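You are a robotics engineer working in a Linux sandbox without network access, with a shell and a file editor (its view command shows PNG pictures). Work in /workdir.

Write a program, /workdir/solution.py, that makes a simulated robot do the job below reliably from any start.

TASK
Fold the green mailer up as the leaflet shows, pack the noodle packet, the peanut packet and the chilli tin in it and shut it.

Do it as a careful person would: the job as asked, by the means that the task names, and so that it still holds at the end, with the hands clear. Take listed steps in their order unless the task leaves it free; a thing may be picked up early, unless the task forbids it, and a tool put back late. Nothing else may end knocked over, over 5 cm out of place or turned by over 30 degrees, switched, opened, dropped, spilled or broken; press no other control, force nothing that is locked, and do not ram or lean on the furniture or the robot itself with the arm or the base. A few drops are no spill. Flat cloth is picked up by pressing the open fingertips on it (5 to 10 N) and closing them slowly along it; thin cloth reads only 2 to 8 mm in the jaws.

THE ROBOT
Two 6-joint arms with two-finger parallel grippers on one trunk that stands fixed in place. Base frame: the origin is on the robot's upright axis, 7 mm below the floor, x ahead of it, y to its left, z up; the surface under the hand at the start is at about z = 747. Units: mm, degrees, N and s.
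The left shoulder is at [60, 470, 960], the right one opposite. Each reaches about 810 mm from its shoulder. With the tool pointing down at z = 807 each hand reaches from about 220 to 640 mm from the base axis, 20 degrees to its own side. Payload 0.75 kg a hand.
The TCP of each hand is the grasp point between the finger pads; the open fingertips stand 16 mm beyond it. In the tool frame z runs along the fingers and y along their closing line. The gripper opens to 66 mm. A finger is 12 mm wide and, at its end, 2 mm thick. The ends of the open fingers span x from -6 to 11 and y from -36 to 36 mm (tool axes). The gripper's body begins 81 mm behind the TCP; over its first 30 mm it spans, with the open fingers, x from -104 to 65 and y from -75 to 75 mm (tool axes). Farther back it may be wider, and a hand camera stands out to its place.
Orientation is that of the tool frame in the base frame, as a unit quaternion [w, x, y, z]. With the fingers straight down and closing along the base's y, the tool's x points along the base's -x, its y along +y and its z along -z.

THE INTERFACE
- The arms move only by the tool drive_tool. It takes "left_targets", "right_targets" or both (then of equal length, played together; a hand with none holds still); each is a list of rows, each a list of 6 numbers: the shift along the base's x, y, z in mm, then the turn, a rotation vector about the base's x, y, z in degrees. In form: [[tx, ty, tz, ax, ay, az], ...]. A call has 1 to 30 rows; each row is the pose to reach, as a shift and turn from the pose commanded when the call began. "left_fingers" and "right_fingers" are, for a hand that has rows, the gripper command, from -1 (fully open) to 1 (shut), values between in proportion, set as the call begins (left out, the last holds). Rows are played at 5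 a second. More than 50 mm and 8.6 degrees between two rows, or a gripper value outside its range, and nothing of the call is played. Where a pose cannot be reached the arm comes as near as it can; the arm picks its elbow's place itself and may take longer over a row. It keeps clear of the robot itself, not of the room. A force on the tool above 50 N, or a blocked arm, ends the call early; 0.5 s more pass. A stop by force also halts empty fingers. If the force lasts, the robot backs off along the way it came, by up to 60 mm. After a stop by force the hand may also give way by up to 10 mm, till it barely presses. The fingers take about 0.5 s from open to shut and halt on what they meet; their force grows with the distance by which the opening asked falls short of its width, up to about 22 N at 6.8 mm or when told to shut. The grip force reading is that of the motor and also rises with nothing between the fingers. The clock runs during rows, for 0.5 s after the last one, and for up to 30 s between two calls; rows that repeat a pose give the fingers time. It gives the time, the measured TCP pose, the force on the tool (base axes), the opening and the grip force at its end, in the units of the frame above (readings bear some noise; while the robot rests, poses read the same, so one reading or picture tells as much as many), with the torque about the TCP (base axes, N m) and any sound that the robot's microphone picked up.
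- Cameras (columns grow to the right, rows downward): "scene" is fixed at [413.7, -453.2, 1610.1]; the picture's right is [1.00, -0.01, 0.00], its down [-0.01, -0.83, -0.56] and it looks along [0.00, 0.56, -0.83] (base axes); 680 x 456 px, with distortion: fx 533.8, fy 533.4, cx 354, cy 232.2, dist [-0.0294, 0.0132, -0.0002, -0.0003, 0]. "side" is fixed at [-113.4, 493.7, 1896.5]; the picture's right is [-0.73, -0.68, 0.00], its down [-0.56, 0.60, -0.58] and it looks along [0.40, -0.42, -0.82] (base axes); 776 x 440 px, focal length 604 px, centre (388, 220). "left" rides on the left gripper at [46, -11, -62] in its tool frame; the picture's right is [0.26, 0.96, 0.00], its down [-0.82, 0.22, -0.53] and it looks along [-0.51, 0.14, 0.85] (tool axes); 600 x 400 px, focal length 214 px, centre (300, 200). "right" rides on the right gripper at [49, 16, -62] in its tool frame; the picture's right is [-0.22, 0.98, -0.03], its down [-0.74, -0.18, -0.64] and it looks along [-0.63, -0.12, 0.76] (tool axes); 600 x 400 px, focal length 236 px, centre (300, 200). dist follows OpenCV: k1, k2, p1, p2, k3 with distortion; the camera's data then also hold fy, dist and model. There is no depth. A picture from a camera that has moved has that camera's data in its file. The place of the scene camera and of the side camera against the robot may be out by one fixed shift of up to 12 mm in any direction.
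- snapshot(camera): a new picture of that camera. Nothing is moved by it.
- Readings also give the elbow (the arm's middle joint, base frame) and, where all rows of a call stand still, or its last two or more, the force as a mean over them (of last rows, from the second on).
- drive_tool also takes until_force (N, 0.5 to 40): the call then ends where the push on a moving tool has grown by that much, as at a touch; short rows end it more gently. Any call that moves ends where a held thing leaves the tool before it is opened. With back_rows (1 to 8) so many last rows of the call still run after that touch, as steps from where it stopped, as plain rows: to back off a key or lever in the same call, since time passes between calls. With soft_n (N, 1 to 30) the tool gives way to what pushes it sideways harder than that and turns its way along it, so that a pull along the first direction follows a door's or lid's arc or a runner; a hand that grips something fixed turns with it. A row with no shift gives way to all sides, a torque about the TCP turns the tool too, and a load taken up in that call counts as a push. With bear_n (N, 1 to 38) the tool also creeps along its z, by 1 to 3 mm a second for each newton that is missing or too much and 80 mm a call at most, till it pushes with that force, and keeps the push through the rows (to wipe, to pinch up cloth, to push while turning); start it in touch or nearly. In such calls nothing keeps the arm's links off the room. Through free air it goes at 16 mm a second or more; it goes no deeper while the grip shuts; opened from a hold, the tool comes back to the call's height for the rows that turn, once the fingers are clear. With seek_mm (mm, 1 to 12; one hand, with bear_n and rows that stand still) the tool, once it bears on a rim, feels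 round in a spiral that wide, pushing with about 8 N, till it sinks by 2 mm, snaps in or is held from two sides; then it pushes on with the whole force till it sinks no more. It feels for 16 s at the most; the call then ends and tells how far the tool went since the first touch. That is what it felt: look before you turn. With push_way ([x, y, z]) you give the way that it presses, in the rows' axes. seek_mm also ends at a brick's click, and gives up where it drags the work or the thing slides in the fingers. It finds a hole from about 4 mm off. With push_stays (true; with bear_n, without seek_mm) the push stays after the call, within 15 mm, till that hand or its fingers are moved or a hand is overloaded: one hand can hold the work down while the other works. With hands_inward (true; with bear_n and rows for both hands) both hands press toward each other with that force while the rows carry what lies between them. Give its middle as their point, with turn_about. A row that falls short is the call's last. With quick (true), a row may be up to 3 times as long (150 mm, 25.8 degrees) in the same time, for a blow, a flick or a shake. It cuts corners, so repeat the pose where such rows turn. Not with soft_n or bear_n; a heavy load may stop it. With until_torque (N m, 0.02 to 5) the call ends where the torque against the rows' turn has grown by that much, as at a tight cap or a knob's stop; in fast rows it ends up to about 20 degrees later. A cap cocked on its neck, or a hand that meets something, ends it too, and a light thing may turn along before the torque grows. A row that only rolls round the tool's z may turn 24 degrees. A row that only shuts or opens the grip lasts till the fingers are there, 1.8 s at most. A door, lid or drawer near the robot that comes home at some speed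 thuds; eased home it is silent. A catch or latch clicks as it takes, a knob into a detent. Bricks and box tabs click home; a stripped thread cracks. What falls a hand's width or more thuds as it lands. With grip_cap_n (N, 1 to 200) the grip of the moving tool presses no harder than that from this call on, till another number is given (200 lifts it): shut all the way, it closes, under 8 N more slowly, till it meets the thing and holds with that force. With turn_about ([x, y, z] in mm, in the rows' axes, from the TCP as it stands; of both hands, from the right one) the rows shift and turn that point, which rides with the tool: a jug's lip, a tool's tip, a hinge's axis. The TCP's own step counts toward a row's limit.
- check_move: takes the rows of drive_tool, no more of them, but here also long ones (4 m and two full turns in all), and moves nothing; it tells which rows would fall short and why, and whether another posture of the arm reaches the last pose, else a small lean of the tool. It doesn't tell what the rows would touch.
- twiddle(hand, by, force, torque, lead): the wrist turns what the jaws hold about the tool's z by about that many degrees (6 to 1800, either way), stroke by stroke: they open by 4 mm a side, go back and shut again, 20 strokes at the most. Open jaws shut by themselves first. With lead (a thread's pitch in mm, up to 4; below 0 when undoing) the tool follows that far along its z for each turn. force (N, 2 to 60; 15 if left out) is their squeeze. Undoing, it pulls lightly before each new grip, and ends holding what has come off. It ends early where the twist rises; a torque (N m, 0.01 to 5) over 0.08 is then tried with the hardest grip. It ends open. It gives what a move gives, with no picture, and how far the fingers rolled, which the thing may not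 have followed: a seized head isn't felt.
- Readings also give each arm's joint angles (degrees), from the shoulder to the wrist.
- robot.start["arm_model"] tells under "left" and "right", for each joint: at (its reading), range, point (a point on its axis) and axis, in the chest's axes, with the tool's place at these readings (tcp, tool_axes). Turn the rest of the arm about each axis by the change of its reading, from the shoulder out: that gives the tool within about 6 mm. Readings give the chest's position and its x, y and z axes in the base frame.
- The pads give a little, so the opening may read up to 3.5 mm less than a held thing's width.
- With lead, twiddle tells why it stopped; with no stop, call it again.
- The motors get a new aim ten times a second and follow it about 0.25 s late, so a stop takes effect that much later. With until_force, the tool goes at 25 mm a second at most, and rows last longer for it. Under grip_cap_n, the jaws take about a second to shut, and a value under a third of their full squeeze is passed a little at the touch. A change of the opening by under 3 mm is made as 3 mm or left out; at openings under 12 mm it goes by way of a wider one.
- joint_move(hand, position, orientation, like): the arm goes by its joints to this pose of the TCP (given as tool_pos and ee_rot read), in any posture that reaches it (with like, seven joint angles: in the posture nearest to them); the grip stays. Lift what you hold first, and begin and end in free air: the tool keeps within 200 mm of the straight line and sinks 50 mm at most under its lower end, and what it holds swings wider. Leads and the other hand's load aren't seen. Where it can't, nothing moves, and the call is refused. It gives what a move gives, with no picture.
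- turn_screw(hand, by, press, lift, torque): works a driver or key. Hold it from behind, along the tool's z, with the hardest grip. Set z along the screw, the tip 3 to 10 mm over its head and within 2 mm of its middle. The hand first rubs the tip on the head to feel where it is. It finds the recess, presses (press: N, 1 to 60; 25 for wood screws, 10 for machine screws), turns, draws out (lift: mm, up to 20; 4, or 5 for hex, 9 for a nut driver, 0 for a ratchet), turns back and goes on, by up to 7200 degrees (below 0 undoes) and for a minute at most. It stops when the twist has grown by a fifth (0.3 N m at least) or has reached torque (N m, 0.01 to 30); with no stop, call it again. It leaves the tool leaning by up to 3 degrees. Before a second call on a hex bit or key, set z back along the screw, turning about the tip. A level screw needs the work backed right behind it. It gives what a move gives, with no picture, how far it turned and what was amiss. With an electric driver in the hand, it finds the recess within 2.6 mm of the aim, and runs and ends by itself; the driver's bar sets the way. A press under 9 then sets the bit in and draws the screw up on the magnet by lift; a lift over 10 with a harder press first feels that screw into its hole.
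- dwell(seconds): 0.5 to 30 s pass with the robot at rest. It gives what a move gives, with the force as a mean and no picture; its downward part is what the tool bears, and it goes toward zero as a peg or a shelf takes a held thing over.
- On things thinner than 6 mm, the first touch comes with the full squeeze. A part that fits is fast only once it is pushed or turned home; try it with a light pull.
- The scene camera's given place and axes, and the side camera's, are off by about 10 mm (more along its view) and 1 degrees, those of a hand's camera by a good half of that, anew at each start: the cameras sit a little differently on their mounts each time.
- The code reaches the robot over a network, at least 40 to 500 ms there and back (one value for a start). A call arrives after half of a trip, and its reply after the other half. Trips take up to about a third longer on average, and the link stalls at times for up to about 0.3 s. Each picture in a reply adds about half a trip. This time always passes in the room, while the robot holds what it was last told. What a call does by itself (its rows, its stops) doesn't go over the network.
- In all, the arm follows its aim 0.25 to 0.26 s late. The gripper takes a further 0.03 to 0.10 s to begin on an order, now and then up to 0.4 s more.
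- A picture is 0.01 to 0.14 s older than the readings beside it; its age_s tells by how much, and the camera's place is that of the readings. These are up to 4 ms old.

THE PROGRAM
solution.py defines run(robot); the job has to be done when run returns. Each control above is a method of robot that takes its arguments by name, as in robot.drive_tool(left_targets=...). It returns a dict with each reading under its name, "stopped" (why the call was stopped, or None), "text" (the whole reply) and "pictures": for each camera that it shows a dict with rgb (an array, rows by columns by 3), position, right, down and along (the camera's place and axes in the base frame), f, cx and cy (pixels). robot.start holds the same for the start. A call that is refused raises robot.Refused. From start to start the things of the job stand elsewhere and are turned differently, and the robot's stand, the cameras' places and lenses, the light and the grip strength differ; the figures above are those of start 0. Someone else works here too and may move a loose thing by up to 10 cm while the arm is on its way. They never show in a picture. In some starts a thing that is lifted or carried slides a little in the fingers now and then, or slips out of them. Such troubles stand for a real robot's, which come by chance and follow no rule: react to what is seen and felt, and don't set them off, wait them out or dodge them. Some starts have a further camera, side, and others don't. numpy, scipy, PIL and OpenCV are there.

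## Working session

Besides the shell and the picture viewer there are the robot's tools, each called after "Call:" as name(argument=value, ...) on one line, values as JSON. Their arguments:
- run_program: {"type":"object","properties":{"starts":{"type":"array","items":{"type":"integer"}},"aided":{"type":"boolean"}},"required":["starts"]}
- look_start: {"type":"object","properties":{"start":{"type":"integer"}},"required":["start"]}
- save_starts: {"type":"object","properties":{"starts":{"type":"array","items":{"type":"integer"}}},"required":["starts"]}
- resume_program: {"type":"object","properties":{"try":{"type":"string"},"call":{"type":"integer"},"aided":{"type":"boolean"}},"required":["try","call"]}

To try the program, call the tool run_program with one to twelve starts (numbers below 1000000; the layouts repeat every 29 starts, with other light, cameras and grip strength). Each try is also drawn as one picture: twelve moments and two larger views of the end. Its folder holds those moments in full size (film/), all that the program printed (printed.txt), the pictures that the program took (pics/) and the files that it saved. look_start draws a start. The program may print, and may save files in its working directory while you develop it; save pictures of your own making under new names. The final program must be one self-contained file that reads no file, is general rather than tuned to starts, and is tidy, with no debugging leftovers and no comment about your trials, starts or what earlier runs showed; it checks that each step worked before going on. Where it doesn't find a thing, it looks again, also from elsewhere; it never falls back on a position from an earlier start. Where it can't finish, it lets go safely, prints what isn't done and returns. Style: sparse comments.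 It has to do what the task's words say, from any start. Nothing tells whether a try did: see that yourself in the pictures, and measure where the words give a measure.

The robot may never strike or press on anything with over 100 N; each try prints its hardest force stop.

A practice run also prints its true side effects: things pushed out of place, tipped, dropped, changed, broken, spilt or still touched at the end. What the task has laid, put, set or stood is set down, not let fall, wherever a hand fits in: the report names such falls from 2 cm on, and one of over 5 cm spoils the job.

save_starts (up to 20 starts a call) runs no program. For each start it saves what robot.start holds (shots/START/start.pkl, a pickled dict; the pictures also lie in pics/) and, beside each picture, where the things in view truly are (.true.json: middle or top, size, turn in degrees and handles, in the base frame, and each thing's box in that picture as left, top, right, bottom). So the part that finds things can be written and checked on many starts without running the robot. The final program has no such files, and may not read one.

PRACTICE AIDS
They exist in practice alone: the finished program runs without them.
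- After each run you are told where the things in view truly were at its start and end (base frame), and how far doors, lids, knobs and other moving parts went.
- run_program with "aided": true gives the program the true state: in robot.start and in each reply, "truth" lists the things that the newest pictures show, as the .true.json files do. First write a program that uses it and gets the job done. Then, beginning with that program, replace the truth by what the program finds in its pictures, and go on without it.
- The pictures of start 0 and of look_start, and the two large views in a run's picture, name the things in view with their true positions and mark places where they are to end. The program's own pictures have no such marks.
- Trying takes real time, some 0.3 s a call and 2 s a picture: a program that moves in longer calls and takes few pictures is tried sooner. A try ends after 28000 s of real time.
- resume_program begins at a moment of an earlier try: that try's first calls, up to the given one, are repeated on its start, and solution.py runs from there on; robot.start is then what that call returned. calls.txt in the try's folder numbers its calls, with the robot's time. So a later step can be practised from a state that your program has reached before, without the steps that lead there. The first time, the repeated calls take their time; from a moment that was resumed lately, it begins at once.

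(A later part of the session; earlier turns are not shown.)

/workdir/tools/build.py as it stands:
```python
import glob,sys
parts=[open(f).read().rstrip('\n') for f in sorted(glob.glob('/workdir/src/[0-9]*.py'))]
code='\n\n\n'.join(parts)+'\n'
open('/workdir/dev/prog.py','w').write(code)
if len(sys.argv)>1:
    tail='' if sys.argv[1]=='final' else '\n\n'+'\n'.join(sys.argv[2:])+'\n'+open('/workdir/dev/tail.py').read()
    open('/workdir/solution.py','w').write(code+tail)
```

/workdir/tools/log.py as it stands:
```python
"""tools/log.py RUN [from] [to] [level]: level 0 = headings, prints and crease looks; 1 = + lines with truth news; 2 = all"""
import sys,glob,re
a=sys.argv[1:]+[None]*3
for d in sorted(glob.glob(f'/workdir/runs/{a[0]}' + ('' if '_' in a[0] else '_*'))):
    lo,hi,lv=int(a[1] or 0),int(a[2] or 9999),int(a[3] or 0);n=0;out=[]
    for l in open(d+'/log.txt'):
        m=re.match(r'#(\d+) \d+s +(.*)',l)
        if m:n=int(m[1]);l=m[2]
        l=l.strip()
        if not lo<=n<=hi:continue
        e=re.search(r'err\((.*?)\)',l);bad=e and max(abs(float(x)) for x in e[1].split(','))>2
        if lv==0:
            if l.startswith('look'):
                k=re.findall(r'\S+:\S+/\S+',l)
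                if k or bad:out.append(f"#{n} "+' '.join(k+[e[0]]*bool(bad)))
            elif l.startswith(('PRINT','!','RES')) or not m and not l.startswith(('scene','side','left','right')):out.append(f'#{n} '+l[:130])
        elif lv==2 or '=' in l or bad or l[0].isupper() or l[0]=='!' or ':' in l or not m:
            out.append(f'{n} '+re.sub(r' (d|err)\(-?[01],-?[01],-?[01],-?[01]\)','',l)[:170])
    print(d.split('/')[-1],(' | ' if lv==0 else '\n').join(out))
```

Call:
resume_program(try="170_start153", call=449, aided=true)

```text
start 153: the program ran to its end; ended at 1052 s after 30 calls; force stops 0; side effects: kit box is still touched; kit box right back ear is still touched; picture: runs/177_start153/film.png
truly, at the start (base frame, mm): green mailer middle [435.0, -279.0, 747.0], turned -98.0 degrees; noodle packet middle [402.0, 5.0, 764.0], turned -175.0 degrees; green mailer inside top [439.0, -279.0, 749.0], turned -98.0 degrees; peanut packet middle [404.0, 108.0, 763.0], turned -27.0 degrees; chilli tin middle [361.0, 186.0, 763.0], turned -172.0 degrees; small goods board middle [375.0, 113.0, 750.0], turned 5.0 degrees; green mailer front wall middle [348.0, -266.0, 747.0], turned to 0.0 degrees (shut 90.0, open 0.0); green mailer left front ear middle [366.0, -152.0, 747.0], turned to -0.0 degrees (shut 90.0, open 0.0); green mailer left inner wall middle [463.0, -86.0, 747.0], turned to 0.0 degrees (shut 90.0, open 0.0); green mailer left outer wall middle [453.0, -155.0, 747.0], turned to -0.0 degrees (shut 90.0, open 0.0); green mailer left wall top middle [458.0, -120.0, 747.0], turned to 0.0 degrees (shut 90.0, open 0.0); green mailer right front ear middle [333.0, -380.0, 747.0], turned to -0.0 degrees (shut 90.0,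 open 0.0); green mailer back wall middle [522.0, -291.0, 747.0], turned to -0.0 degrees (shut 90.0, open 0.0); green mailer left back ear middle [537.0, -177.0, 747.0], turned to 0.0 degrees (shut 90.0, open 0.0); green mailer right outer wall middle [417.0, -402.0, 747.0], turned to -0.0 degrees (shut 90.0, open 0.0); green mailer right wall top middle [412.0, -437.0, 747.0], turned to 0.0 degrees (shut 90.0, open 0.0)
truly, at the end (base frame, mm): green mailer middle [520.0, 1.0, 747.0], turned -87.0 degrees; noodle packet middle [402.0, 5.0, 764.0], turned -175.0 degrees; green mailer inside top [524.0, 1.0, 749.0], turned -87.0 degrees; peanut packet middle [404.0, 108.0, 763.0], turned -27.0 degrees; chilli tin middle [361.0, 186.0, 763.0], turned -172.0 degrees; green mailer right back ear middle [557.0, -86.0, 778.0], turned to 92.8 degrees (shut 90.0, open 0.0); green mailer right front ear middle [491.0, -89.0, 779.0], turned to 93.2 degrees (shut 90.0, open 0.0); green mailer right outer wall middle [526.0, -124.0, 747.0], turned to 0.0 degrees (shut 90.0, open 0.0); green mailer right wall top middle [528.0, -159.0, 747.0], turned to 0.2 degrees (shut 90.0, open 0.0); green mailer back wall middle [578.0, 4.0, 779.0], turned to 87.6 degrees (shut 90.0, open 0.0); green mailer front wall middle [462.0, -2.0, 778.0], turned to 87.1 degrees (shut 90.0, open 0.0); green mailer right inner wall middle [529.0, -193.0, 748.0], turned to 0.1 degrees (shut 90.0, open 0.0); green mailer right lid wing middle [585.0, -101.0, 866.0], turned to 16.7 degrees (shut 90.0, open 0.0); green mailer lid middle [587.0, 4.0, 865.0], turned to -5.4 degrees (shut 90.0, open 0.0); green mailer left back ear middle [549.0, 91.0, 778.0], turned to 92.7 degrees (shut 90.0, open 0.0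); green mailer left front ear middle [480.0, 99.0, 779.0], turned to 66.1 degrees (shut 90.0, open 0.0)
truly, parts that move: green mailer front wall turns from 90 (shut) to 0 (open) degrees: 0 at the start, -0.1 to 157.4 on the way, 87.1 at the end; green mailer left front ear turns from 90 (shut) to 0 (open) degrees: -0 at the start, -61.6 to 120.6 on the way, 66.1 at the end; green mailer left inner wall turns from 90 (shut) to 0 (open) degrees: 0 at the start, 0 to 0.1 on the way, 0 at the end; green mailer left outer wall turns from 90 (shut) to 0 (open) degrees: -0 at the start, -0.1 to 5.8 on the way, 0.4 at the end; green mailer left wall top turns from 90 (shut) to 0 (open) degrees: 0 at the start, -0.1 to 1.4 on the way, 0.5 at the end; green mailer right front ear turns from 90 (shut) to 0 (open) degrees: -0 at the start, -61.6 to 172 on the way, 93.2 at the end; green mailer back wall turns from 90 (shut) to 0 (open) degrees: -0 at the start, -0.3 to 90.4 on the way, 87.6 at the end; green mailer left back ear turns from 90 (shut) to 0 (open) degrees: 0 at the start, -22.1 to 172 on the way, 92.7 at the end
marks 0:0 1:45 2:204 3:449 4:479 sim 1050 real 116
```

```bash
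cd /workdir; python3 tools/log.py 177_start153 444 484 1 | cut -c1-200
```

```text
177_start153 449 RESUMED 170_start153 off 0.7
449 STEP 3 folding the ears in
451 r(9,-94,6) e(1,-1,0) L(-3,1,-14) w2 M=513,-279,747,34,0 Rfe=86
454 look (522,-278,746,34) d(-2,-3,0,3) front:82/88
456 r(6,-94,6) e(0,0,-0) L(-3,0,-14) w2 M=570,-275,747,27,0 Rfe=96 Rbe=94
459 look (579,-274,746,27) d(-8,-13,0,7) front:84/87
461 r(7,-88,5) e(0,0,-2) L(-7,0,-11) w2 M=604,-200,747,15,0
466 r(7,-87,5) e(-1,-1,-2) L(-4,-1,-13) w2 M=593,-87,747,15,0
471 r(10,-94,5) e(0,0,0) L(-2,-1,-16) w2 M=567,-57,747,8,0
476 r(6,-85,5) e(0,0,-1) L(-3,-2,-15) w2 M=520,1,747,3,0 Rfe=93
479 PRINT marks 0:0 1:45 2:204 3:449 4:479 sim 1050 real 116
```

```bash
cd /workdir; python3 tools/build.py final; python3 -m pyflakes solution.py 2>&1 | head; wc solution.py; mkdir -p keep; cp solution.py keep/final_a.py
```

```text
python3.13: No module named pyflakes
  2055  13037 102155 solution.py
```

Call:
run_program(starts=[174,175,176,177,178,179,180,181,182,183,184,185])

```text
start 174: the program ran to its end; ended at 970 s after 571 calls; force stops 0; side effects: none; picture: runs/178_start174/film.png
truly, at the start (base frame, mm): green mailer middle [368.0, -96.0, 749.0], turned -99.0 degrees; noodle packet middle [299.0, 245.0, 764.0], turned 94.0 degrees; green mailer inside top [372.0, -96.0, 750.0], turned -99.0 degrees; peanut packet middle [365.0, 238.0, 764.0], turned 97.0 degrees; chilli tin middle [504.0, 223.0, 764.0], turned 102.0 degrees; small goods board middle [394.0, 239.0, 751.0], turned -87.0 degrees; green mailer left inner wall middle [400.0, 96.0, 749.0], turned to 0.0 degrees (shut 90.0, open 0.0); green mailer front wall middle [282.0, -81.0, 749.0], turned to 0.0 degrees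 (shut 90.0, open 0.0); green mailer left front ear middle [302.0, 32.0, 749.0], turned to -0.0 degrees (shut 90.0, open 0.0); green mailer left wall top middle [394.0, 62.0, 749.0], turned to 0.0 degrees (shut 90.0, open 0.0); green mailer left outer wall middle [389.0, 28.0, 749.0], turned to -0.0 degrees (shut 90.0, open 0.0); green mailer right front ear middle [264.0, -195.0, 749.0], turned to -0.0 degrees (shut 90.0, open 0.0); green mailer right outer wall middle [348.0, -219.0, 749.0], turned to -0.0 degrees (shut 90.0, open 0.0); green mailer back wall middle [455.0, -110.0, 749.0], turned to -0.0 degrees (shut 90.0, open 0.0); green mailer right wall top middle [342.0, -253.0, 749.0], turned to 0.0 degrees (shut 90.0, open 0.0); green mailer left back ear middle [472.0, 3.0, 749.0], turned to 0.0 degrees (shut 90.0, open 0.0)
truly, at the end (base frame, mm): green mailer middle [380.0, -56.0, 749.0], turned -98.0 degrees; noodle packet middle [385.0, -64.0, 776.0], turned 83.0 degrees; green mailer inside top [384.0, -56.0, 750.0], turned -98.0 degrees; peanut packet middle [394.0, -31.0, 758.0], turned -9.0 degrees; chilli tin middle [380.0, -94.0, 759.0], turned 89.0 degrees; napkin middle [540.0, 464.0, 763.0], its own corners [[568.0, 508.0, 766.0], [637.0, 389.0, 756.0], [489.0, 403.0, 748.0], [440.0, 543.0, 748.0]], 25% lying open; small goods board middle [394.0, 239.0, 751.0], turned -87.0 degrees; green mailer right wall top middle [368.0, -145.0, 812.0], turned to 90.0 degrees (shut 90.0, open 0.0); green mailer right outer wall middle [368.0, -149.0, 781.0], turned to 89.6 degrees (shut 90.0, open 0.0); green mailer right inner wall middle [369.0, -141.0, 781.0], turned to 89.4 degrees (shut 90.0, open 0.0); green mailer right lid wing middle [371.0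, -135.0, 786.0], turned to 95.2 degrees (shut 90.0, open 0.0); green mailer lid middle [381.0, -56.0, 809.0], turned to 91.5 degrees (shut 90.0, open 0.0); green mailer back wall middle [436.0, -63.0, 780.0], turned to 90.9 degrees (shut 90.0, open 0.0); green mailer tuck flap middle [327.0, -49.0, 779.0], turned to 88.1 degrees (shut 90.0, open 0.0); green mailer front wall middle [324.0, -48.0, 780.0], turned to 89.5 degrees (shut 90.0, open 0.0); green mailer left wall top middle [392.0, 33.0, 812.0], turned to 87.4 degrees (shut 90.0, open 0.0)
truly, parts that move: green mailer left inner wall turns from 90 (shut) to 0 (open) degrees: 0 at the start, 0 to 117.2 on the way, 92 at the end; green mailer front wall turns from 90 (shut) to 0 (open) degrees: 0 at the start, 0 to 159.9 on the way, 89.5 at the end; green mailer left front ear turns from 90 (shut) to 0 (open) degrees: -0 at the start, -69 to 172 on the way, 90 at the end; green mailer left wall top turns from 90 (shut) to 0 (open) degrees: 0 at the start, 0 to 99.2 on the way, 87.4 at the end; green mailer left outer wall turns from 90 (shut) to 0 (open) degrees: -0 at the start, -0.1 to 90.5 on the way, 89.6 at the end; green mailer right front ear turns from 90 (shut) to 0 (open) degrees: -0 at the start, -69 to 172 on the way, 89.5 at the end; green mailer right outer wall turns from 90 (shut) to 0 (open) degrees: -0 at the start, -0 to 90.4 on the way, 89.6 at the end; green mailer back wall turns from 90 (shut) to 0 (open) degrees: -0 at the start, -0.1 to 91.2 on the way, 90.9 at the end

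start 175: the program ran to its end; ended at 897 s after 562 calls; force stops 0; side effects: none; picture: runs/178_start175/film.png
truly, at the start (base frame, mm): green mailer middle [324.0, -142.0, 749.0], turned -89.0 degrees; noodle packet middle [339.0, 163.0, 764.0], turned 76.0 degrees; green mailer inside top [328.0, -142.0, 751.0], turned -89.0 degrees; peanut packet middle [436.0, 159.0, 763.0], turned 75.0 degrees; chilli tin middle [524.0, 128.0, 764.0], turned -170.0 degrees; green mailer back wall middle [412.0, -141.0, 749.0], turned to -0.0 degrees (shut 90.0, open 0.0); small goods board middle [426.0, 148.0, 752.0], turned -108.0 degrees; green mailer right back ear middle [412.0, -256.0, 749.0], turned to 0.0 degrees (shut 90.0, open 0.0); green mailer right outer wall middle [325.0, -267.0, 749.0], turned to -0.0 degrees (shut 90.0, open 0.0); green mailer lid middle [498.0, -140.0, 749.0], turned to -0.0 degrees (shut 90.0, open 0.0); green mailer right wall top middle [325.0, -302.0, 749.0], turned to 0.0 degrees (shut 90.0, open 0.0); green mailer right lid wing middle [500.0, -245.0, 749.0], turned to 0.0 degrees (shut 90.0, open 0.0); green mailer front wall middle [236.0, -143.0, 749.0], turned to 0.0 degrees (shut 90.0, open 0.0); green mailer left back ear middle [410.0, -26.0, 749.0], turned to 0.0 degrees (shut 90.0, open 0.0); green mailer right front ear middle [238.0, -258.0, 749.0], turned to -0.0 degrees (shut 90.0, open 0.0); green mailer left outer wall middle [323.0, -17.0, 749.0], turned to -0.0 degrees (shut 90.0, open 0.0)
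truly, at the end (base frame, mm): green mailer middle [361.0, -72.0, 749.0], turned -99.0 degrees; noodle packet middle [367.0, -81.0, 777.0], turned 82.0 degrees; green mailer inside top [365.0, -73.0, 751.0], turned -99.0 degrees; peanut packet middle [372.0, -48.0, 759.0], turned -10.0 degrees; chilli tin middle [361.0, -111.0, 760.0], turned 176.0 degrees; napkin middle [515.0, 369.0, 764.0], its own corners [[545.0, 412.0, 767.0], [609.0, 290.0, 757.0], [462.0, 310.0, 749.0], [418.0, 452.0, 749.0]], 25% lying open; green mailer right wall top middle [347.0, -161.0, 813.0], turned to 88.1 degrees (shut 90.0, open 0.0); green mailer right outer wall middle [346.0, -165.0, 781.0], turned to 89.6 degrees (shut 90.0, open 0.0); green mailer right inner wall middle [347.0, -158.0, 782.0], turned to 91.2 degrees (shut 90.0, open 0.0); green mailer right lid wing middle [350.0, -152.0, 787.0], turned to 94.8 degrees (shut 90.0, open 0.0); small goods board middle [426.0, 148.0, 752.0], turned -108.0 degrees; green mailer lid middle [362.0, -72.0, 810.0], turned to 91.4 degrees (shut 90.0, open 0.0); green mailer back wall middle [416.0, -81.0, 781.0], turned to 91.0 degrees (shut 90.0, open 0.0); green mailer tuck flap middle [308.0, -64.0, 780.0], turned to 88.2 degrees (shut 90.0, open 0.0); green mailer front wall middle [305.0, -63.0, 781.0], turned to 89.3 degrees (shut 90.0, open 0.0)
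truly, parts that move: green mailer back wall turns from 90 (shut) to 0 (open) degrees: -0 at the start, -0.1 to 91.2 on the way, 91 at the end; green mailer right back ear turns from 90 (shut) to 0 (open) degrees: 0 at the start, -13.4 to 172 on the way, 89.6 at the end; green mailer right outer wall turns from 90 (shut) to 0 (open) degrees: -0 at the start, -0.1 to 90.4 on the way, 89.6 at the end; green mailer lid turns from 90 (shut) to 0 (open) degrees: -0 at the start, -17.2 to 91.4 on the way, 91.4 at the end; green mailer right wall top turns from 90 (shut) to 0 (open) degrees: 0 at the start, 0 to 99.6 on the way, 88.1 at the end; green mailer right lid wing turns from 90 (shut) to 0 (open) degrees: 0 at the start, -7.5 to 172 on the way, 94.8 at the end; green mailer front wall turns from 90 (shut) to 0 (open) degrees: 0 at the start, 0 to 152 on the way, 89.3 at the end; green mailer left back ear turns from 90 (shut) to 0 (open) degrees: 0 at the start, -13.4 to 172 on the way, 89.5 at the end

start 176: the program ran to its end; ended at 1168 s after 599 calls; force stops 0; side effects: none; picture: runs/178_start176/film.png
truly, at the start (base frame, mm): green mailer middle [346.0, -75.0, 732.0], turned -108.0 degrees; noodle packet middle [377.0, 270.0, 748.0], turned 150.0 degrees; green mailer inside top [350.0, -76.0, 733.0], turned -108.0 degrees; peanut packet middle [474.0, 223.0, 747.0], turned 65.0 degrees; chilli tin middle [572.0, 212.0, 747.0], turned -169.0 degrees; green mailer back wall middle [430.0, -102.0, 732.0], turned to -0.0 degrees (shut 90.0, open 0.0); green mailer right back ear middle [393.0, -211.0, 732.0], turned to 0.0 degrees (shut 90.0, open 0.0); green mailer lid middle [512.0, -129.0, 732.0], turned to -0.0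 degrees (shut 90.0, open 0.0); green mailer right outer wall middle [308.0, -194.0, 732.0], turned to -0.0 degrees (shut 90.0, open 0.0); green mailer left back ear middle [464.0, 8.0, 732.0], turned to 0.0 degrees (shut 90.0, open 0.0); green mailer right lid wing middle [480.0, -229.0, 732.0], turned to 0.0 degrees (shut 90.0, open 0.0); green mailer front wall middle [263.0, -48.0, 732.0], turned to 0.0 degrees (shut 90.0, open 0.0); green mailer right wall top middle [297.0, -227.0, 732.0], turned to 0.0 degrees (shut 90.0, open 0.0); green mailer left outer wall middle [385.0, 44.0, 732.0], turned to -0.0 degrees (shut 90.0, open 0.0); small goods board middle [467.0, 245.0, 735.0], turned -102.0 degrees; green mailer right front ear middle [228.0, -158.0, 732.0], turned to -0.0 degrees (shut 90.0, open 0.0)
truly, at the end (base frame, mm): green mailer middle [371.0, -54.0, 732.0], turned -100.0 degrees; noodle packet middle [377.0, -60.0, 760.0], turned 81.0 degrees; peanut packet middle [385.0, -29.0, 741.0], turned -10.0 degrees; small goods board middle [467.0, 245.0, 735.0], turned -102.0 degrees; napkin middle [594.0, 447.0, 746.0], its own corners [[627.0, 488.0, 749.0], [682.0, 362.0, 739.0], [536.0, 393.0, 731.0], [504.0, 538.0, 731.0]], 25% lying open; green mailer right wall top middle [355.0, -143.0, 795.0], turned to 86.2 degrees (shut 90.0, open 0.0); green mailer right outer wall middle [354.0, -146.0, 764.0], turned to 89.6 degrees (shut 90.0, open 0.0); green mailer right inner wall middle [356.0, -139.0, 764.0], turned to 93.1 degrees (shut 90.0, open 0.0); green mailer right lid wing middle [358.0, -133.0, 770.0], turned to 95.6 degrees (shut 90.0, open 0.0); green mailer lid middle [372.0, -54.0, 793.0], turned to 91.3 degrees (shut 90.0, open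 0.0); green mailer back wall middle [426.0, -64.0, 764.0], turned to 91.1 degrees (shut 90.0, open 0.0); green mailer left wall top middle [388.0, 34.0, 795.0], turned to 84.7 degrees (shut 90.0, open 0.0)
truly, parts that move: green mailer back wall turns from 90 (shut) to 0 (open) degrees: -0 at the start, -0.1 to 91.2 on the way, 91.1 at the end; green mailer right back ear turns from 90 (shut) to 0 (open) degrees: 0 at the start, -16.2 to 172 on the way, 89.5 at the end; green mailer lid turns from 90 (shut) to 0 (open) degrees: -0 at the start, -5.5 to 91.3 on the way, 91.3 at the end; green mailer right outer wall turns from 90 (shut) to 0 (open) degrees: -0 at the start, -0.7 to 90.4 on the way, 89.6 at the end; green mailer left back ear turns from 90 (shut) to 0 (open) degrees: 0 at the start, -16.2 to 172 on the way, 89.5 at the end; green mailer right lid wing turns from 90 (shut) to 0 (open) degrees: 0 at the start, -9.4 to 172 on the way, 95.6 at the end; green mailer front wall turns from 90 (shut) to 0 (open) degrees: 0 at the start, 0 to 149.6 on the way, 89.3 at the end; green mailer right wall top turns from 90 (shut) to 0 (open) degrees: 0 at the start, 0 to 99.5 on the way, 86.2 at the end

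start 177: the program ran to its end; ended at 1127 s after 566 calls; force stops 0; side effects: none; picture: runs/178_start177/film.png
truly, at the start (base frame, mm): green mailer middle [305.0, -159.0, 749.0], turned -121.0 degrees; noodle packet middle [272.0, 205.0, 765.0], turned -88.0 degrees; green mailer inside top [309.0, -161.0, 750.0], turned -121.0 degrees; peanut packet middle [359.0, 205.0, 764.0], turned 47.0 degrees; chilli tin middle [469.0, 165.0, 764.0], turned 54.0 degrees; green mailer left outer wall middle [370.0, -52.0, 749.0], turned to -0.0 degrees (shut 90.0, open 0.0); green mailer back wall middle [381.0, -205.0, 749.0], turned to -0.0 degrees (shut 90.0, open 0.0); small goods board middle [361.0, 191.0, 752.0], turned -99.0 degrees; green mailer front wall middle [230.0, -114.0, 749.0], turned to 0.0 degrees (shut 90.0, open 0.0); green mailer left back ear middle [439.0, -105.0, 749.0], turned to 0.0 degrees (shut 90.0, open 0.0); green mailer left front ear middle [291.0, -16.0, 749.0], turned to -0.0 degrees (shut 90.0, open 0.0); green mailer left wall top middle [388.0, -22.0, 749.0], turned to 0.0 degrees (shut 90.0, open 0.0); green mailer left inner wall middle [406.0, 7.0, 749.0], turned to 0.0 degrees (shut 90.0, open 0.0); green mailer right outer wall middle [241.0, -266.0, 749.0], turned to -0.0 degrees (shut 90.0, open 0.0); green mailer lid middle [455.0, -249.0, 749.0], turned to -0.0 degrees (shut 90.0, open 0.0); green mailer left lid wing middle [509.0, -159.0, 749.0], turned to 0.0 degrees (shut 90.0, open 0.0)
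truly, at the end (base frame, mm): green mailer middle [355.0, -75.0, 749.0], turned -102.0 degrees; noodle packet middle [361.0, -83.0, 775.0], turned -101.0 degrees; peanut packet middle [368.0, -49.0, 758.0], turned -13.0 degrees; napkin middle [477.0, 407.0, 763.0], its own corners [[508.0, 450.0, 766.0], [571.0, 327.0, 756.0], [424.0, 348.0, 748.0], [382.0, 491.0, 748.0]], 25% lying open; green mailer right wall top middle [336.0, -163.0, 812.0], turned to 86.1 degrees (shut 90.0, open 0.0); small goods board middle [361.0, 191.0, 752.0], turned -99.0 degrees; green mailer right outer wall middle [335.0, -166.0, 781.0], turned to 89.6 degrees (shut 90.0, open 0.0); green mailer right inner wall middle [337.0, -159.0, 781.0], turned to 93.2 degrees (shut 90.0, open 0.0); green mailer right lid wing middle [339.0, -153.0, 787.0], turned to 95.6 degrees (shut 90.0, open 0.0); green mailer lid middle [356.0, -75.0, 810.0], turned to 91.4 degrees (shut 90.0, open 0.0); green mailer back wall middle [410.0, -87.0, 781.0], turned to 91.0 degrees (shut 90.0, open 0.0); green mailer tuck flap middle [303.0, -63.0, 779.0], turned to 88.1 degrees (shut 90.0, open 0.0); green mailer front wall middle [300.0, -63.0, 780.0], turned to 89.4 degrees (shut 90.0, open 0.0)
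truly, parts that move: green mailer left outer wall turns from 90 (shut) to 0 (open) degrees: -0 at the start, -0.1 to 90.6 on the way, 89.6 at the end; green mailer back wall turns from 90 (shut) to 0 (open) degrees: -0 at the start, -0.1 to 91.2 on the way, 91 at the end; green mailer front wall turns from 90 (shut) to 0 (open) degrees: 0 at the start, 0 to 149.9 on the way, 89.4 at the end; green mailer left back ear turns from 90 (shut) to 0 (open) degrees: 0 at the start, -13.6 to 172 on the way, 89.5 at the end; green mailer left front ear turns from 90 (shut) to 0 (open) degrees: -0 at the start, -33.4 to 172 on the way, 89.8 at the end; green mailer left wall top turns from 90 (shut) to 0 (open) degrees: 0 at the start, 0 to 98.6 on the way, 87.3 at the end; green mailer left inner wall turns from 90 (shut) to 0 (open) degrees: 0 at the start, 0 to 113.9 on the way, 92.1 at the end; green mailer right outer wall turns from 90 (shut) to 0 (open) degrees: -0 at the start, -0.2 to 90.4 on the way, 89.6 at the end
shutting the lid: the left hand was held off its way

start 178: the program ran to its end; ended at 1293 s after 670 calls; force stops 0; side effects: none; picture: runs/178_start178/film.png
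truly, at the start (base frame, mm): green mailer middle [248.0, -260.0, 744.0], turned -66.0 degrees; noodle packet middle [352.0, 52.0, 760.0], turned 90.0 degrees; green mailer inside top [252.0, -259.0, 746.0], turned -66.0 degrees; peanut packet middle [431.0, 76.0, 760.0], turned -28.0 degrees; chilli tin middle [519.0, 34.0, 760.0], turned 165.0 degrees; green mailer right back ear middle [374.0, -330.0, 744.0], turned to 0.0 degrees (shut 90.0, open 0.0); green mailer right outer wall middle [299.0, -375.0, 744.0], turned to -0.0 degrees (shut 90.0, open 0.0); green mailer back wall middle [328.0, -225.0, 744.0], turned to -0.0 degrees (shut 90.0, open 0.0); green mailer right wall top middle [313.0, -406.0, 744.0], turned to 0.0 degrees (shut 90.0, open 0.0); green mailer right lid wing middle [450.0, -285.0, 744.0], turned to 0.0 degrees (shut 90.0, open 0.0); green mailer right inner wall middle [327.0, -438.0, 744.0], turned to 0.0 degrees (shut 90.0, open 0.0); green mailer left lid wing middle [365.0, -93.0, 744.0], turned to 0.0 degrees (shut 90.0, open 0.0); green mailer left back ear middle [280.0, -120.0, 744.0], turned to 0.0 degrees (shut 90.0, open 0.0); green mailer lid middle [407.0, -189.0, 744.0], turned to -0.0 degrees (shut 90.0, open 0.0); small goods board middle [437.0, 61.0, 747.0], turned -97.0 degrees; green mailer right front ear middle [216.0, -401.0, 744.0], turned to -0.0 degrees (shut 90.0, open 0.0)
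truly, at the end (base frame, mm): green mailer middle [381.0, -113.0, 744.0], turned -94.0 degrees; noodle packet middle [389.0, -119.0, 773.0], turned 86.0 degrees; green mailer inside top [385.0, -113.0, 746.0], turned -94.0 degrees; peanut packet middle [390.0, -86.0, 755.0], turned -4.0 degrees; chilli tin middle [385.0, -150.0, 755.0], turned -170.0 degrees; green mailer right wall top middle [375.0, -203.0, 808.0], turned to 86.4 degrees (shut 90.0, open 0.0); green mailer right outer wall middle [375.0, -206.0, 776.0], turned to 89.6 degrees (shut 90.0, open 0.0); green mailer right inner wall middle [375.0, -199.0, 777.0], turned to 93.0 degrees (shut 90.0, open 0.0); green mailer right lid wing middle [377.0, -193.0, 782.0], turned to 94.9 degrees (shut 90.0, open 0.0); napkin middle [519.0, 251.0, 759.0], its own corners [[554.0, 290.0, 762.0], [602.0, 160.0, 752.0], [458.0, 199.0, 744.0], [434.0, 346.0, 744.0]], 25% lying open; mailer leaflet middle [680.0, -339.0, 876.0], turned -102.0 degrees; green mailer lid middle [382.0, -113.0, 805.0], turned to 91.5 degrees (shut 90.0, open 0.0); green mailer front wall middle [324.0, -109.0, 776.0], turned to 89.4 degrees (shut 90.0, open 0.0); green mailer tuck flap middle [327.0, -109.0, 775.0], turned to 88.1 degrees (shut 90.0, open 0.0); green mailer back wall middle [437.0, -117.0, 776.0], turned to 90.9 degrees (shut 90.0, open 0.0)
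truly, parts that move: green mailer right back ear turns from 90 (shut) to 0 (open) degrees: 0 at the start, -17.8 to 172 on the way, 89.7 at the end; green mailer right outer wall turns from 90 (shut) to 0 (open) degrees: -0 at the start, -0.2 to 90.4 on the way, 89.6 at the end; green mailer back wall turns from 90 (shut) to 0 (open) degrees: -0 at the start, -0.1 to 91.2 on the way, 90.9 at the end; green mailer right wall top turns from 90 (shut) to 0 (open) degrees: 0 at the start, 0 to 99.5 on the way, 86.4 at the end; green mailer right lid wing turns from 90 (shut) to 0 (open) degrees: 0 at the start, -9.2 to 172 on the way, 94.9 at the end; green mailer right inner wall turns from 90 (shut) to 0 (open) degrees: 0 at the start, 0 to 114.3 on the way, 93 at the end; green mailer left lid wing turns from 90 (shut) to 0 (open) degrees: 0 at the start, 0 to 172 on the way, 95.7 at the end; green mailer left back ear turns from 90 (shut) to 0 (open) degrees: 0 at the start, -17.8 to 172 on the way, 89.5 at the end
packing the chilli tin: the fingers lost their hold

start 179: the program ran to its end; ended at 1553 s after 866 calls; force stops 0; side effects: none; picture: runs/178_start179/film.png
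truly, at the start (base frame, mm): green mailer middle [383.0, -274.0, 749.0], turned -59.0 degrees; noodle packet middle [352.0, 73.0, 764.0], turned -56.0 degrees; green mailer inside top [386.0, -272.0, 750.0], turned -59.0 degrees; peanut packet middle [461.0, 92.0, 763.0], turned -143.0 degrees; chilli tin middle [570.0, 63.0, 764.0], turned -34.0 degrees; green mailer front wall middle [307.0, -318.0, 749.0], turned to 0.0 degrees (shut 90.0, open 0.0); green mailer right front ear middle [367.0, -417.0, 749.0], turned to -0.0 degrees (shut 90.0, open 0.0); green mailer right outer wall middle [447.0, -381.0, 749.0], turned to -0.0 degrees (shut 90.0, open 0.0); green mailer back wall middle [459.0, -229.0, 749.0], turned to -0.0 degrees (shut 90.0, open 0.0); green mailer right wall top middle [464.0, -411.0, 749.0], turned to 0.0 degrees (shut 90.0, open 0.0); green mailer right back ear middle [516.0, -329.0, 749.0], turned to 0.0 degrees (shut 90.0, open 0.0); green mailer left front ear middle [250.0, -219.0, 749.0], turned to -0.0 degrees (shut 90.0, open 0.0); green mailer left outer wall middle [319.0, -166.0, 749.0], turned to -0.0 degrees (shut 90.0, open 0.0); green mailer right inner wall middle [482.0, -441.0, 749.0], turned to 0.0 degrees (shut 90.0, open 0.0); green mailer left back ear middle [399.0, -131.0, 749.0], turned to 0.0 degrees (shut 90.0, open 0.0); green mailer left wall top middle [302.0, -136.0, 749.0], turned to 0.0 degrees (shut 90.0, open 0.0)
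truly, at the end (base frame, mm): green mailer middle [371.0, -113.0, 749.0], turned -96.0 degrees; noodle packet middle [378.0, -119.0, 776.0], turned -96.0 degrees; green mailer inside top [375.0, -114.0, 750.0], turned -96.0 degrees; peanut packet middle [376.0, -88.0, 758.0], turned 174.0 degrees; chilli tin middle [370.0, -153.0, 759.0], turned -20.0 degrees; green mailer right wall top middle [361.0, -203.0, 812.0], turned to 90.2 degrees (shut 90.0, open 0.0); green mailer right outer wall middle [361.0, -206.0, 780.0], turned to 89.6 degrees (shut 90.0, open 0.0); green mailer right inner wall middle [361.0, -199.0, 781.0], turned to 89.1 degrees (shut 90.0, open 0.0); green mailer right lid wing middle [362.0, -193.0, 788.0], turned to 95.1 degrees (shut 90.0, open 0.0); green mailer lid middle [371.0, -113.0, 811.0], turned to 89.7 degrees (shut 90.0, open 0.0); napkin middle [610.0, 279.0, 763.0], its own corners [[647.0, 317.0, 766.0], [691.0, 186.0, 756.0], [549.0, 229.0, 748.0], [528.0, 376.0, 748.0]], 25% lying open; green mailer back wall middle [426.0, -119.0, 780.0], turned to 90.9 degrees (shut 90.0, open 0.0); green mailer tuck flap middle [317.0, -108.0, 782.0], turned to 89.9 degrees (shut 90.0, open 0.0); green mailer front wall middle [314.0, -107.0, 780.0], turned to 89.4 degrees (shut 90.0, open 0.0); green mailer left lid wing middle [380.0, -34.0, 788.0], turned to 95.4 degrees (shut 90.0, open 0.0); green mailer left wall top middle [380.0, -24.0, 812.0], turned to 84.7 degrees (shut 90.0, open 0.0)
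truly, parts that move: green mailer front wall turns from 90 (shut) to 0 (open) degrees: 0 at the start, 0 to 143.4 on the way, 89.4 at the end; green mailer right front ear turns from 90 (shut) to 0 (open) degrees: -0 at the start, -9.8 to 172 on the way, 89.5 at the end; green mailer right outer wall turns from 90 (shut) to 0 (open) degrees: -0 at the start, -1 to 90.4 on the way, 89.6 at the end; green mailer back wall turns from 90 (shut) to 0 (open) degrees: -0 at the start, -0.1 to 136.5 on the way, 90.9 at the end; green mailer right wall top turns from 90 (shut) to 0 (open) degrees: 0 at the start, 0 to 99.5 on the way, 90.2 at the end; green mailer right back ear turns from 90 (shut) to 0 (open) degrees: 0 at the start, -2.3 to 172 on the way, 89.5 at the end; green mailer left front ear turns from 90 (shut) to 0 (open) degrees: -0 at the start, -26 to 172 on the way, 89.5 at the end; green mailer left outer wall turns from 90 (shut) to 0 (open) degrees: -0 at the start, -0.1 to 91.4 on the way, 89.6 at the end

start 180: the program ran to its end; ended at 1114 s after 602 calls; force stops 0; side effects: none; picture: runs/178_start180/film.png
truly, at the start (base frame, mm): green mailer middle [363.0, -134.0, 742.0], turned -87.0 degrees; noodle packet middle [378.0, 204.0, 757.0], turned -129.0 degrees; green mailer inside top [367.0, -133.0, 744.0], turned -87.0 degrees; peanut packet middle [449.0, 191.0, 757.0], turned -124.0 degrees; chilli tin middle [568.0, 196.0, 757.0], turned 165.0 degrees; small goods board middle [462.0, 195.0, 745.0], turned -103.0 degrees; green mailer left outer wall middle [356.0, -9.0, 742.0], turned to -0.0 degrees (shut 90.0, open 0.0); green mailer front wall middle [275.0, -138.0, 742.0], turned to 0.0 degrees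 (shut 90.0, open 0.0); green mailer left front ear middle [270.0, -23.0, 742.0], turned to -0.0 degrees (shut 90.0, open 0.0); green mailer left wall top middle [355.0, 26.0, 742.0], turned to 0.0 degrees (shut 90.0, open 0.0); green mailer left inner wall middle [353.0, 60.0, 742.0], turned to 0.0 degrees (shut 90.0, open 0.0); green mailer back wall middle [451.0, -129.0, 742.0], turned to -0.0 degrees (shut 90.0, open 0.0); green mailer left back ear middle [443.0, -14.0, 742.0], turned to 0.0 degrees (shut 90.0, open 0.0); green mailer right outer wall middle [369.0, -258.0, 742.0], turned to -0.0 degrees (shut 90.0, open 0.0); green mailer right front ear middle [282.0, -253.0, 742.0], turned to -0.0 degrees (shut 90.0, open 0.0); green mailer right back ear middle [455.0, -244.0, 742.0], turned to 0.0 degrees (shut 90.0, open 0.0)
truly, at the end (base frame, mm): green mailer middle [371.0, -60.0, 742.0], turned -100.0 degrees; noodle packet middle [377.0, -69.0, 770.0], turned -101.0 degrees; peanut packet middle [386.0, -36.0, 753.0], turned 170.0 degrees; napkin middle [562.0, 402.0, 757.0], its own corners [[595.0, 443.0, 759.0], [651.0, 317.0, 750.0], [505.0, 347.0, 741.0], [472.0, 492.0, 741.0]], 25% lying open; green mailer right wall top middle [356.0, -149.0, 806.0], turned to 85.2 degrees (shut 90.0, open 0.0); green mailer right outer wall middle [356.0, -153.0, 774.0], turned to 89.6 degrees (shut 90.0, open 0.0); small goods board middle [462.0, 195.0, 745.0], turned -103.0 degrees; green mailer right inner wall middle [357.0, -146.0, 775.0], turned to 94.1 degrees (shut 90.0, open 0.0); green mailer right lid wing middle [359.0, -139.0, 780.0], turned to 95.6 degrees (shut 90.0, open 0.0); green mailer lid middle [372.0, -61.0, 803.0], turned to 91.4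 degrees (shut 90.0, open 0.0); green mailer back wall middle [426.0, -70.0, 774.0], turned to 91.0 degrees (shut 90.0, open 0.0); green mailer tuck flap middle [318.0, -51.0, 773.0], turned to 88.2 degrees (shut 90.0, open 0.0); green mailer front wall middle [315.0, -51.0, 773.0], turned to 89.4 degrees (shut 90.0, open 0.0); green mailer left wall top middle [386.0, 28.0, 806.0], turned to 83.3 degrees (shut 90.0, open 0.0)
truly, parts that move: green mailer left outer wall turns from 90 (shut) to 0 (open) degrees: -0 at the start, -0.1 to 91 on the way, 89.6 at the end; green mailer front wall turns from 90 (shut) to 0 (open) degrees: 0 at the start, 0 to 145 on the way, 89.4 at the end; green mailer left front ear turns from 90 (shut) to 0 (open) degrees: -0 at the start, -25.2 to 172 on the way, 89.9 at the end; green mailer left wall top turns from 90 (shut) to 0 (open) degrees: 0 at the start, 0 to 95.5 on the way, 83.3 at the end; green mailer left inner wall turns from 90 (shut) to 0 (open) degrees: 0 at the start, 0 to 114.9 on the way, 96 at the end; green mailer back wall turns from 90 (shut) to 0 (open) degrees: -0 at the start, -0.2 to 91.2 on the way, 91 at the end; green mailer left back ear turns from 90 (shut) to 0 (open) degrees: 0 at the start, -9.4 to 172 on the way, 89.6 at the end; green mailer right outer wall turns from 90 (shut) to 0 (open) degrees: -0 at the start, -1.2 to 90.4 on the way, 89.6 at the end

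start 181: the program ran to its end; ended at 1002 s after 596 calls; force stops 1, the hardest at 54 N; side effects: none; picture: runs/178_start181/film.png
truly, at the start (base frame, mm): green mailer middle [318.0, -106.0, 739.0], turned -94.0 degrees; noodle packet middle [424.0, 191.0, 755.0], turned -132.0 degrees; green mailer inside top [322.0, -106.0, 741.0], turned -94.0 degrees; peanut packet middle [513.0, 179.0, 755.0], turned 45.0 degrees; chilli tin middle [569.0, 147.0, 754.0], turned 9.0 degrees; green mailer left inner wall middle [331.0, 88.0, 739.0], turned to 0.0 degrees (shut 90.0, open 0.0); small goods board middle [506.0, 165.0, 742.0], turned -99.0 degrees; green mailer left wall top middle [329.0, 54.0, 739.0], turned to 0.0 degrees (shut 90.0, open 0.0); green mailer left outer wall middle [326.0, 19.0, 739.0], turned to -0.0 degrees (shut 90.0, open 0.0); green mailer back wall middle [406.0, -111.0, 739.0], turned to -0.0 degrees (shut 90.0, open 0.0); green mailer left back ear middle [412.0, 4.0, 739.0], turned to 0.0 degrees (shut 90.0, open 0.0); green mailer front wall middle [231.0, -100.0, 739.0], turned to 0.0 degrees (shut 90.0, open 0.0); green mailer right outer wall middle [310.0, -230.0, 739.0], turned to -0.0 degrees (shut 90.0, open 0.0); green mailer right back ear middle [397.0, -226.0, 739.0], turned to 0.0 degrees (shut 90.0, open 0.0); green mailer left front ear middle [239.0, 15.0, 739.0], turned to -0.0 degrees (shut 90.0, open 0.0); napkin middle [530.0, 354.0, 754.0], its own corners [[564.0, 394.0, 756.0], [618.0, 267.0, 747.0], [472.0, 299.0, 738.0], [441.0, 445.0, 738.0]], 25% lying open
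truly, at the end (base frame, mm): green mailer middle [365.0, -56.0, 739.0], turned -101.0 degrees; noodle packet middle [372.0, -65.0, 767.0], turned -101.0 degrees; peanut packet middle [374.0, -31.0, 749.0], turned -11.0 degrees; napkin middle [530.0, 354.0, 754.0], its own corners [[564.0, 394.0, 756.0], [618.0, 267.0, 747.0], [472.0, 299.0, 738.0], [441.0, 445.0, 738.0]], 25% lying open; green mailer right wall top middle [348.0, -145.0, 802.0], turned to 90.7 degrees (shut 90.0, open 0.0); green mailer right outer wall middle [347.0, -148.0, 771.0], turned to 89.6 degrees (shut 90.0, open 0.0); green mailer right inner wall middle [349.0, -141.0, 771.0], turned to 88.7 degrees (shut 90.0, open 0.0); green mailer right lid wing middle [351.0, -135.0, 777.0], turned to 95.2 degrees (shut 90.0, open 0.0); small goods board middle [506.0, 165.0, 742.0], turned -99.0 degrees; green mailer lid middle [366.0, -56.0, 800.0], turned to 91.4 degrees (shut 90.0, open 0.0); green mailer back wall middle [420.0, -67.0, 771.0], turned to 91.1 degrees (shut 90.0, open 0.0); green mailer tuck flap middle [313.0, -46.0, 770.0], turned to 88.2 degrees (shut 90.0, open 0.0); green mailer front wall middle [310.0, -45.0, 770.0], turned to 89.3 degrees (shut 90.0, open 0.0); green mailer left wall top middle [383.0, 32.0, 802.0], turned to 87.5 degrees (shut 90.0, open 0.0)
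truly, parts that move: green mailer left inner wall turns from 90 (shut) to 0 (open) degrees: 0 at the start, 0 to 113.6 on the way, 91.9 at the end; green mailer left wall top turns from 90 (shut) to 0 (open) degrees: 0 at the start, 0 to 96.9 on the way, 87.5 at the end; green mailer left outer wall turns from 90 (shut) to 0 (open) degrees: -0 at the start, -0.1 to 90.6 on the way, 89.6 at the end; green mailer back wall turns from 90 (shut) to 0 (open) degrees: -0 at the start, -0.1 to 91.2 on the way, 91.1 at the end; green mailer left back ear turns from 90 (shut) to 0 (open) degrees: 0 at the start, -51 to 172 on the way, 89.5 at the end; green mailer front wall turns from 90 (shut) to 0 (open) degrees: 0 at the start, 0 to 158.5 on the way, 89.3 at the end; green mailer right outer wall turns from 90 (shut) to 0 (open) degrees: -0 at the start, -0 to 90.4 on the way, 89.6 at the end; green mailer right back ear turns from 90 (shut) to 0 (open) degrees: 0 at the start, -51 to 172 on the way, 89.5 at the end
folding the right front ear: stopped in row 16 (right hand): the force on the tool passed its limit at 54 N (the readings are from after the stop); the commanded pose is now the measured one

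start 182: the program ran to its end; ended at 1766 s after 862 calls; force stops 1, the hardest at 50 N; side effects: none; picture: runs/178_start182/film.png
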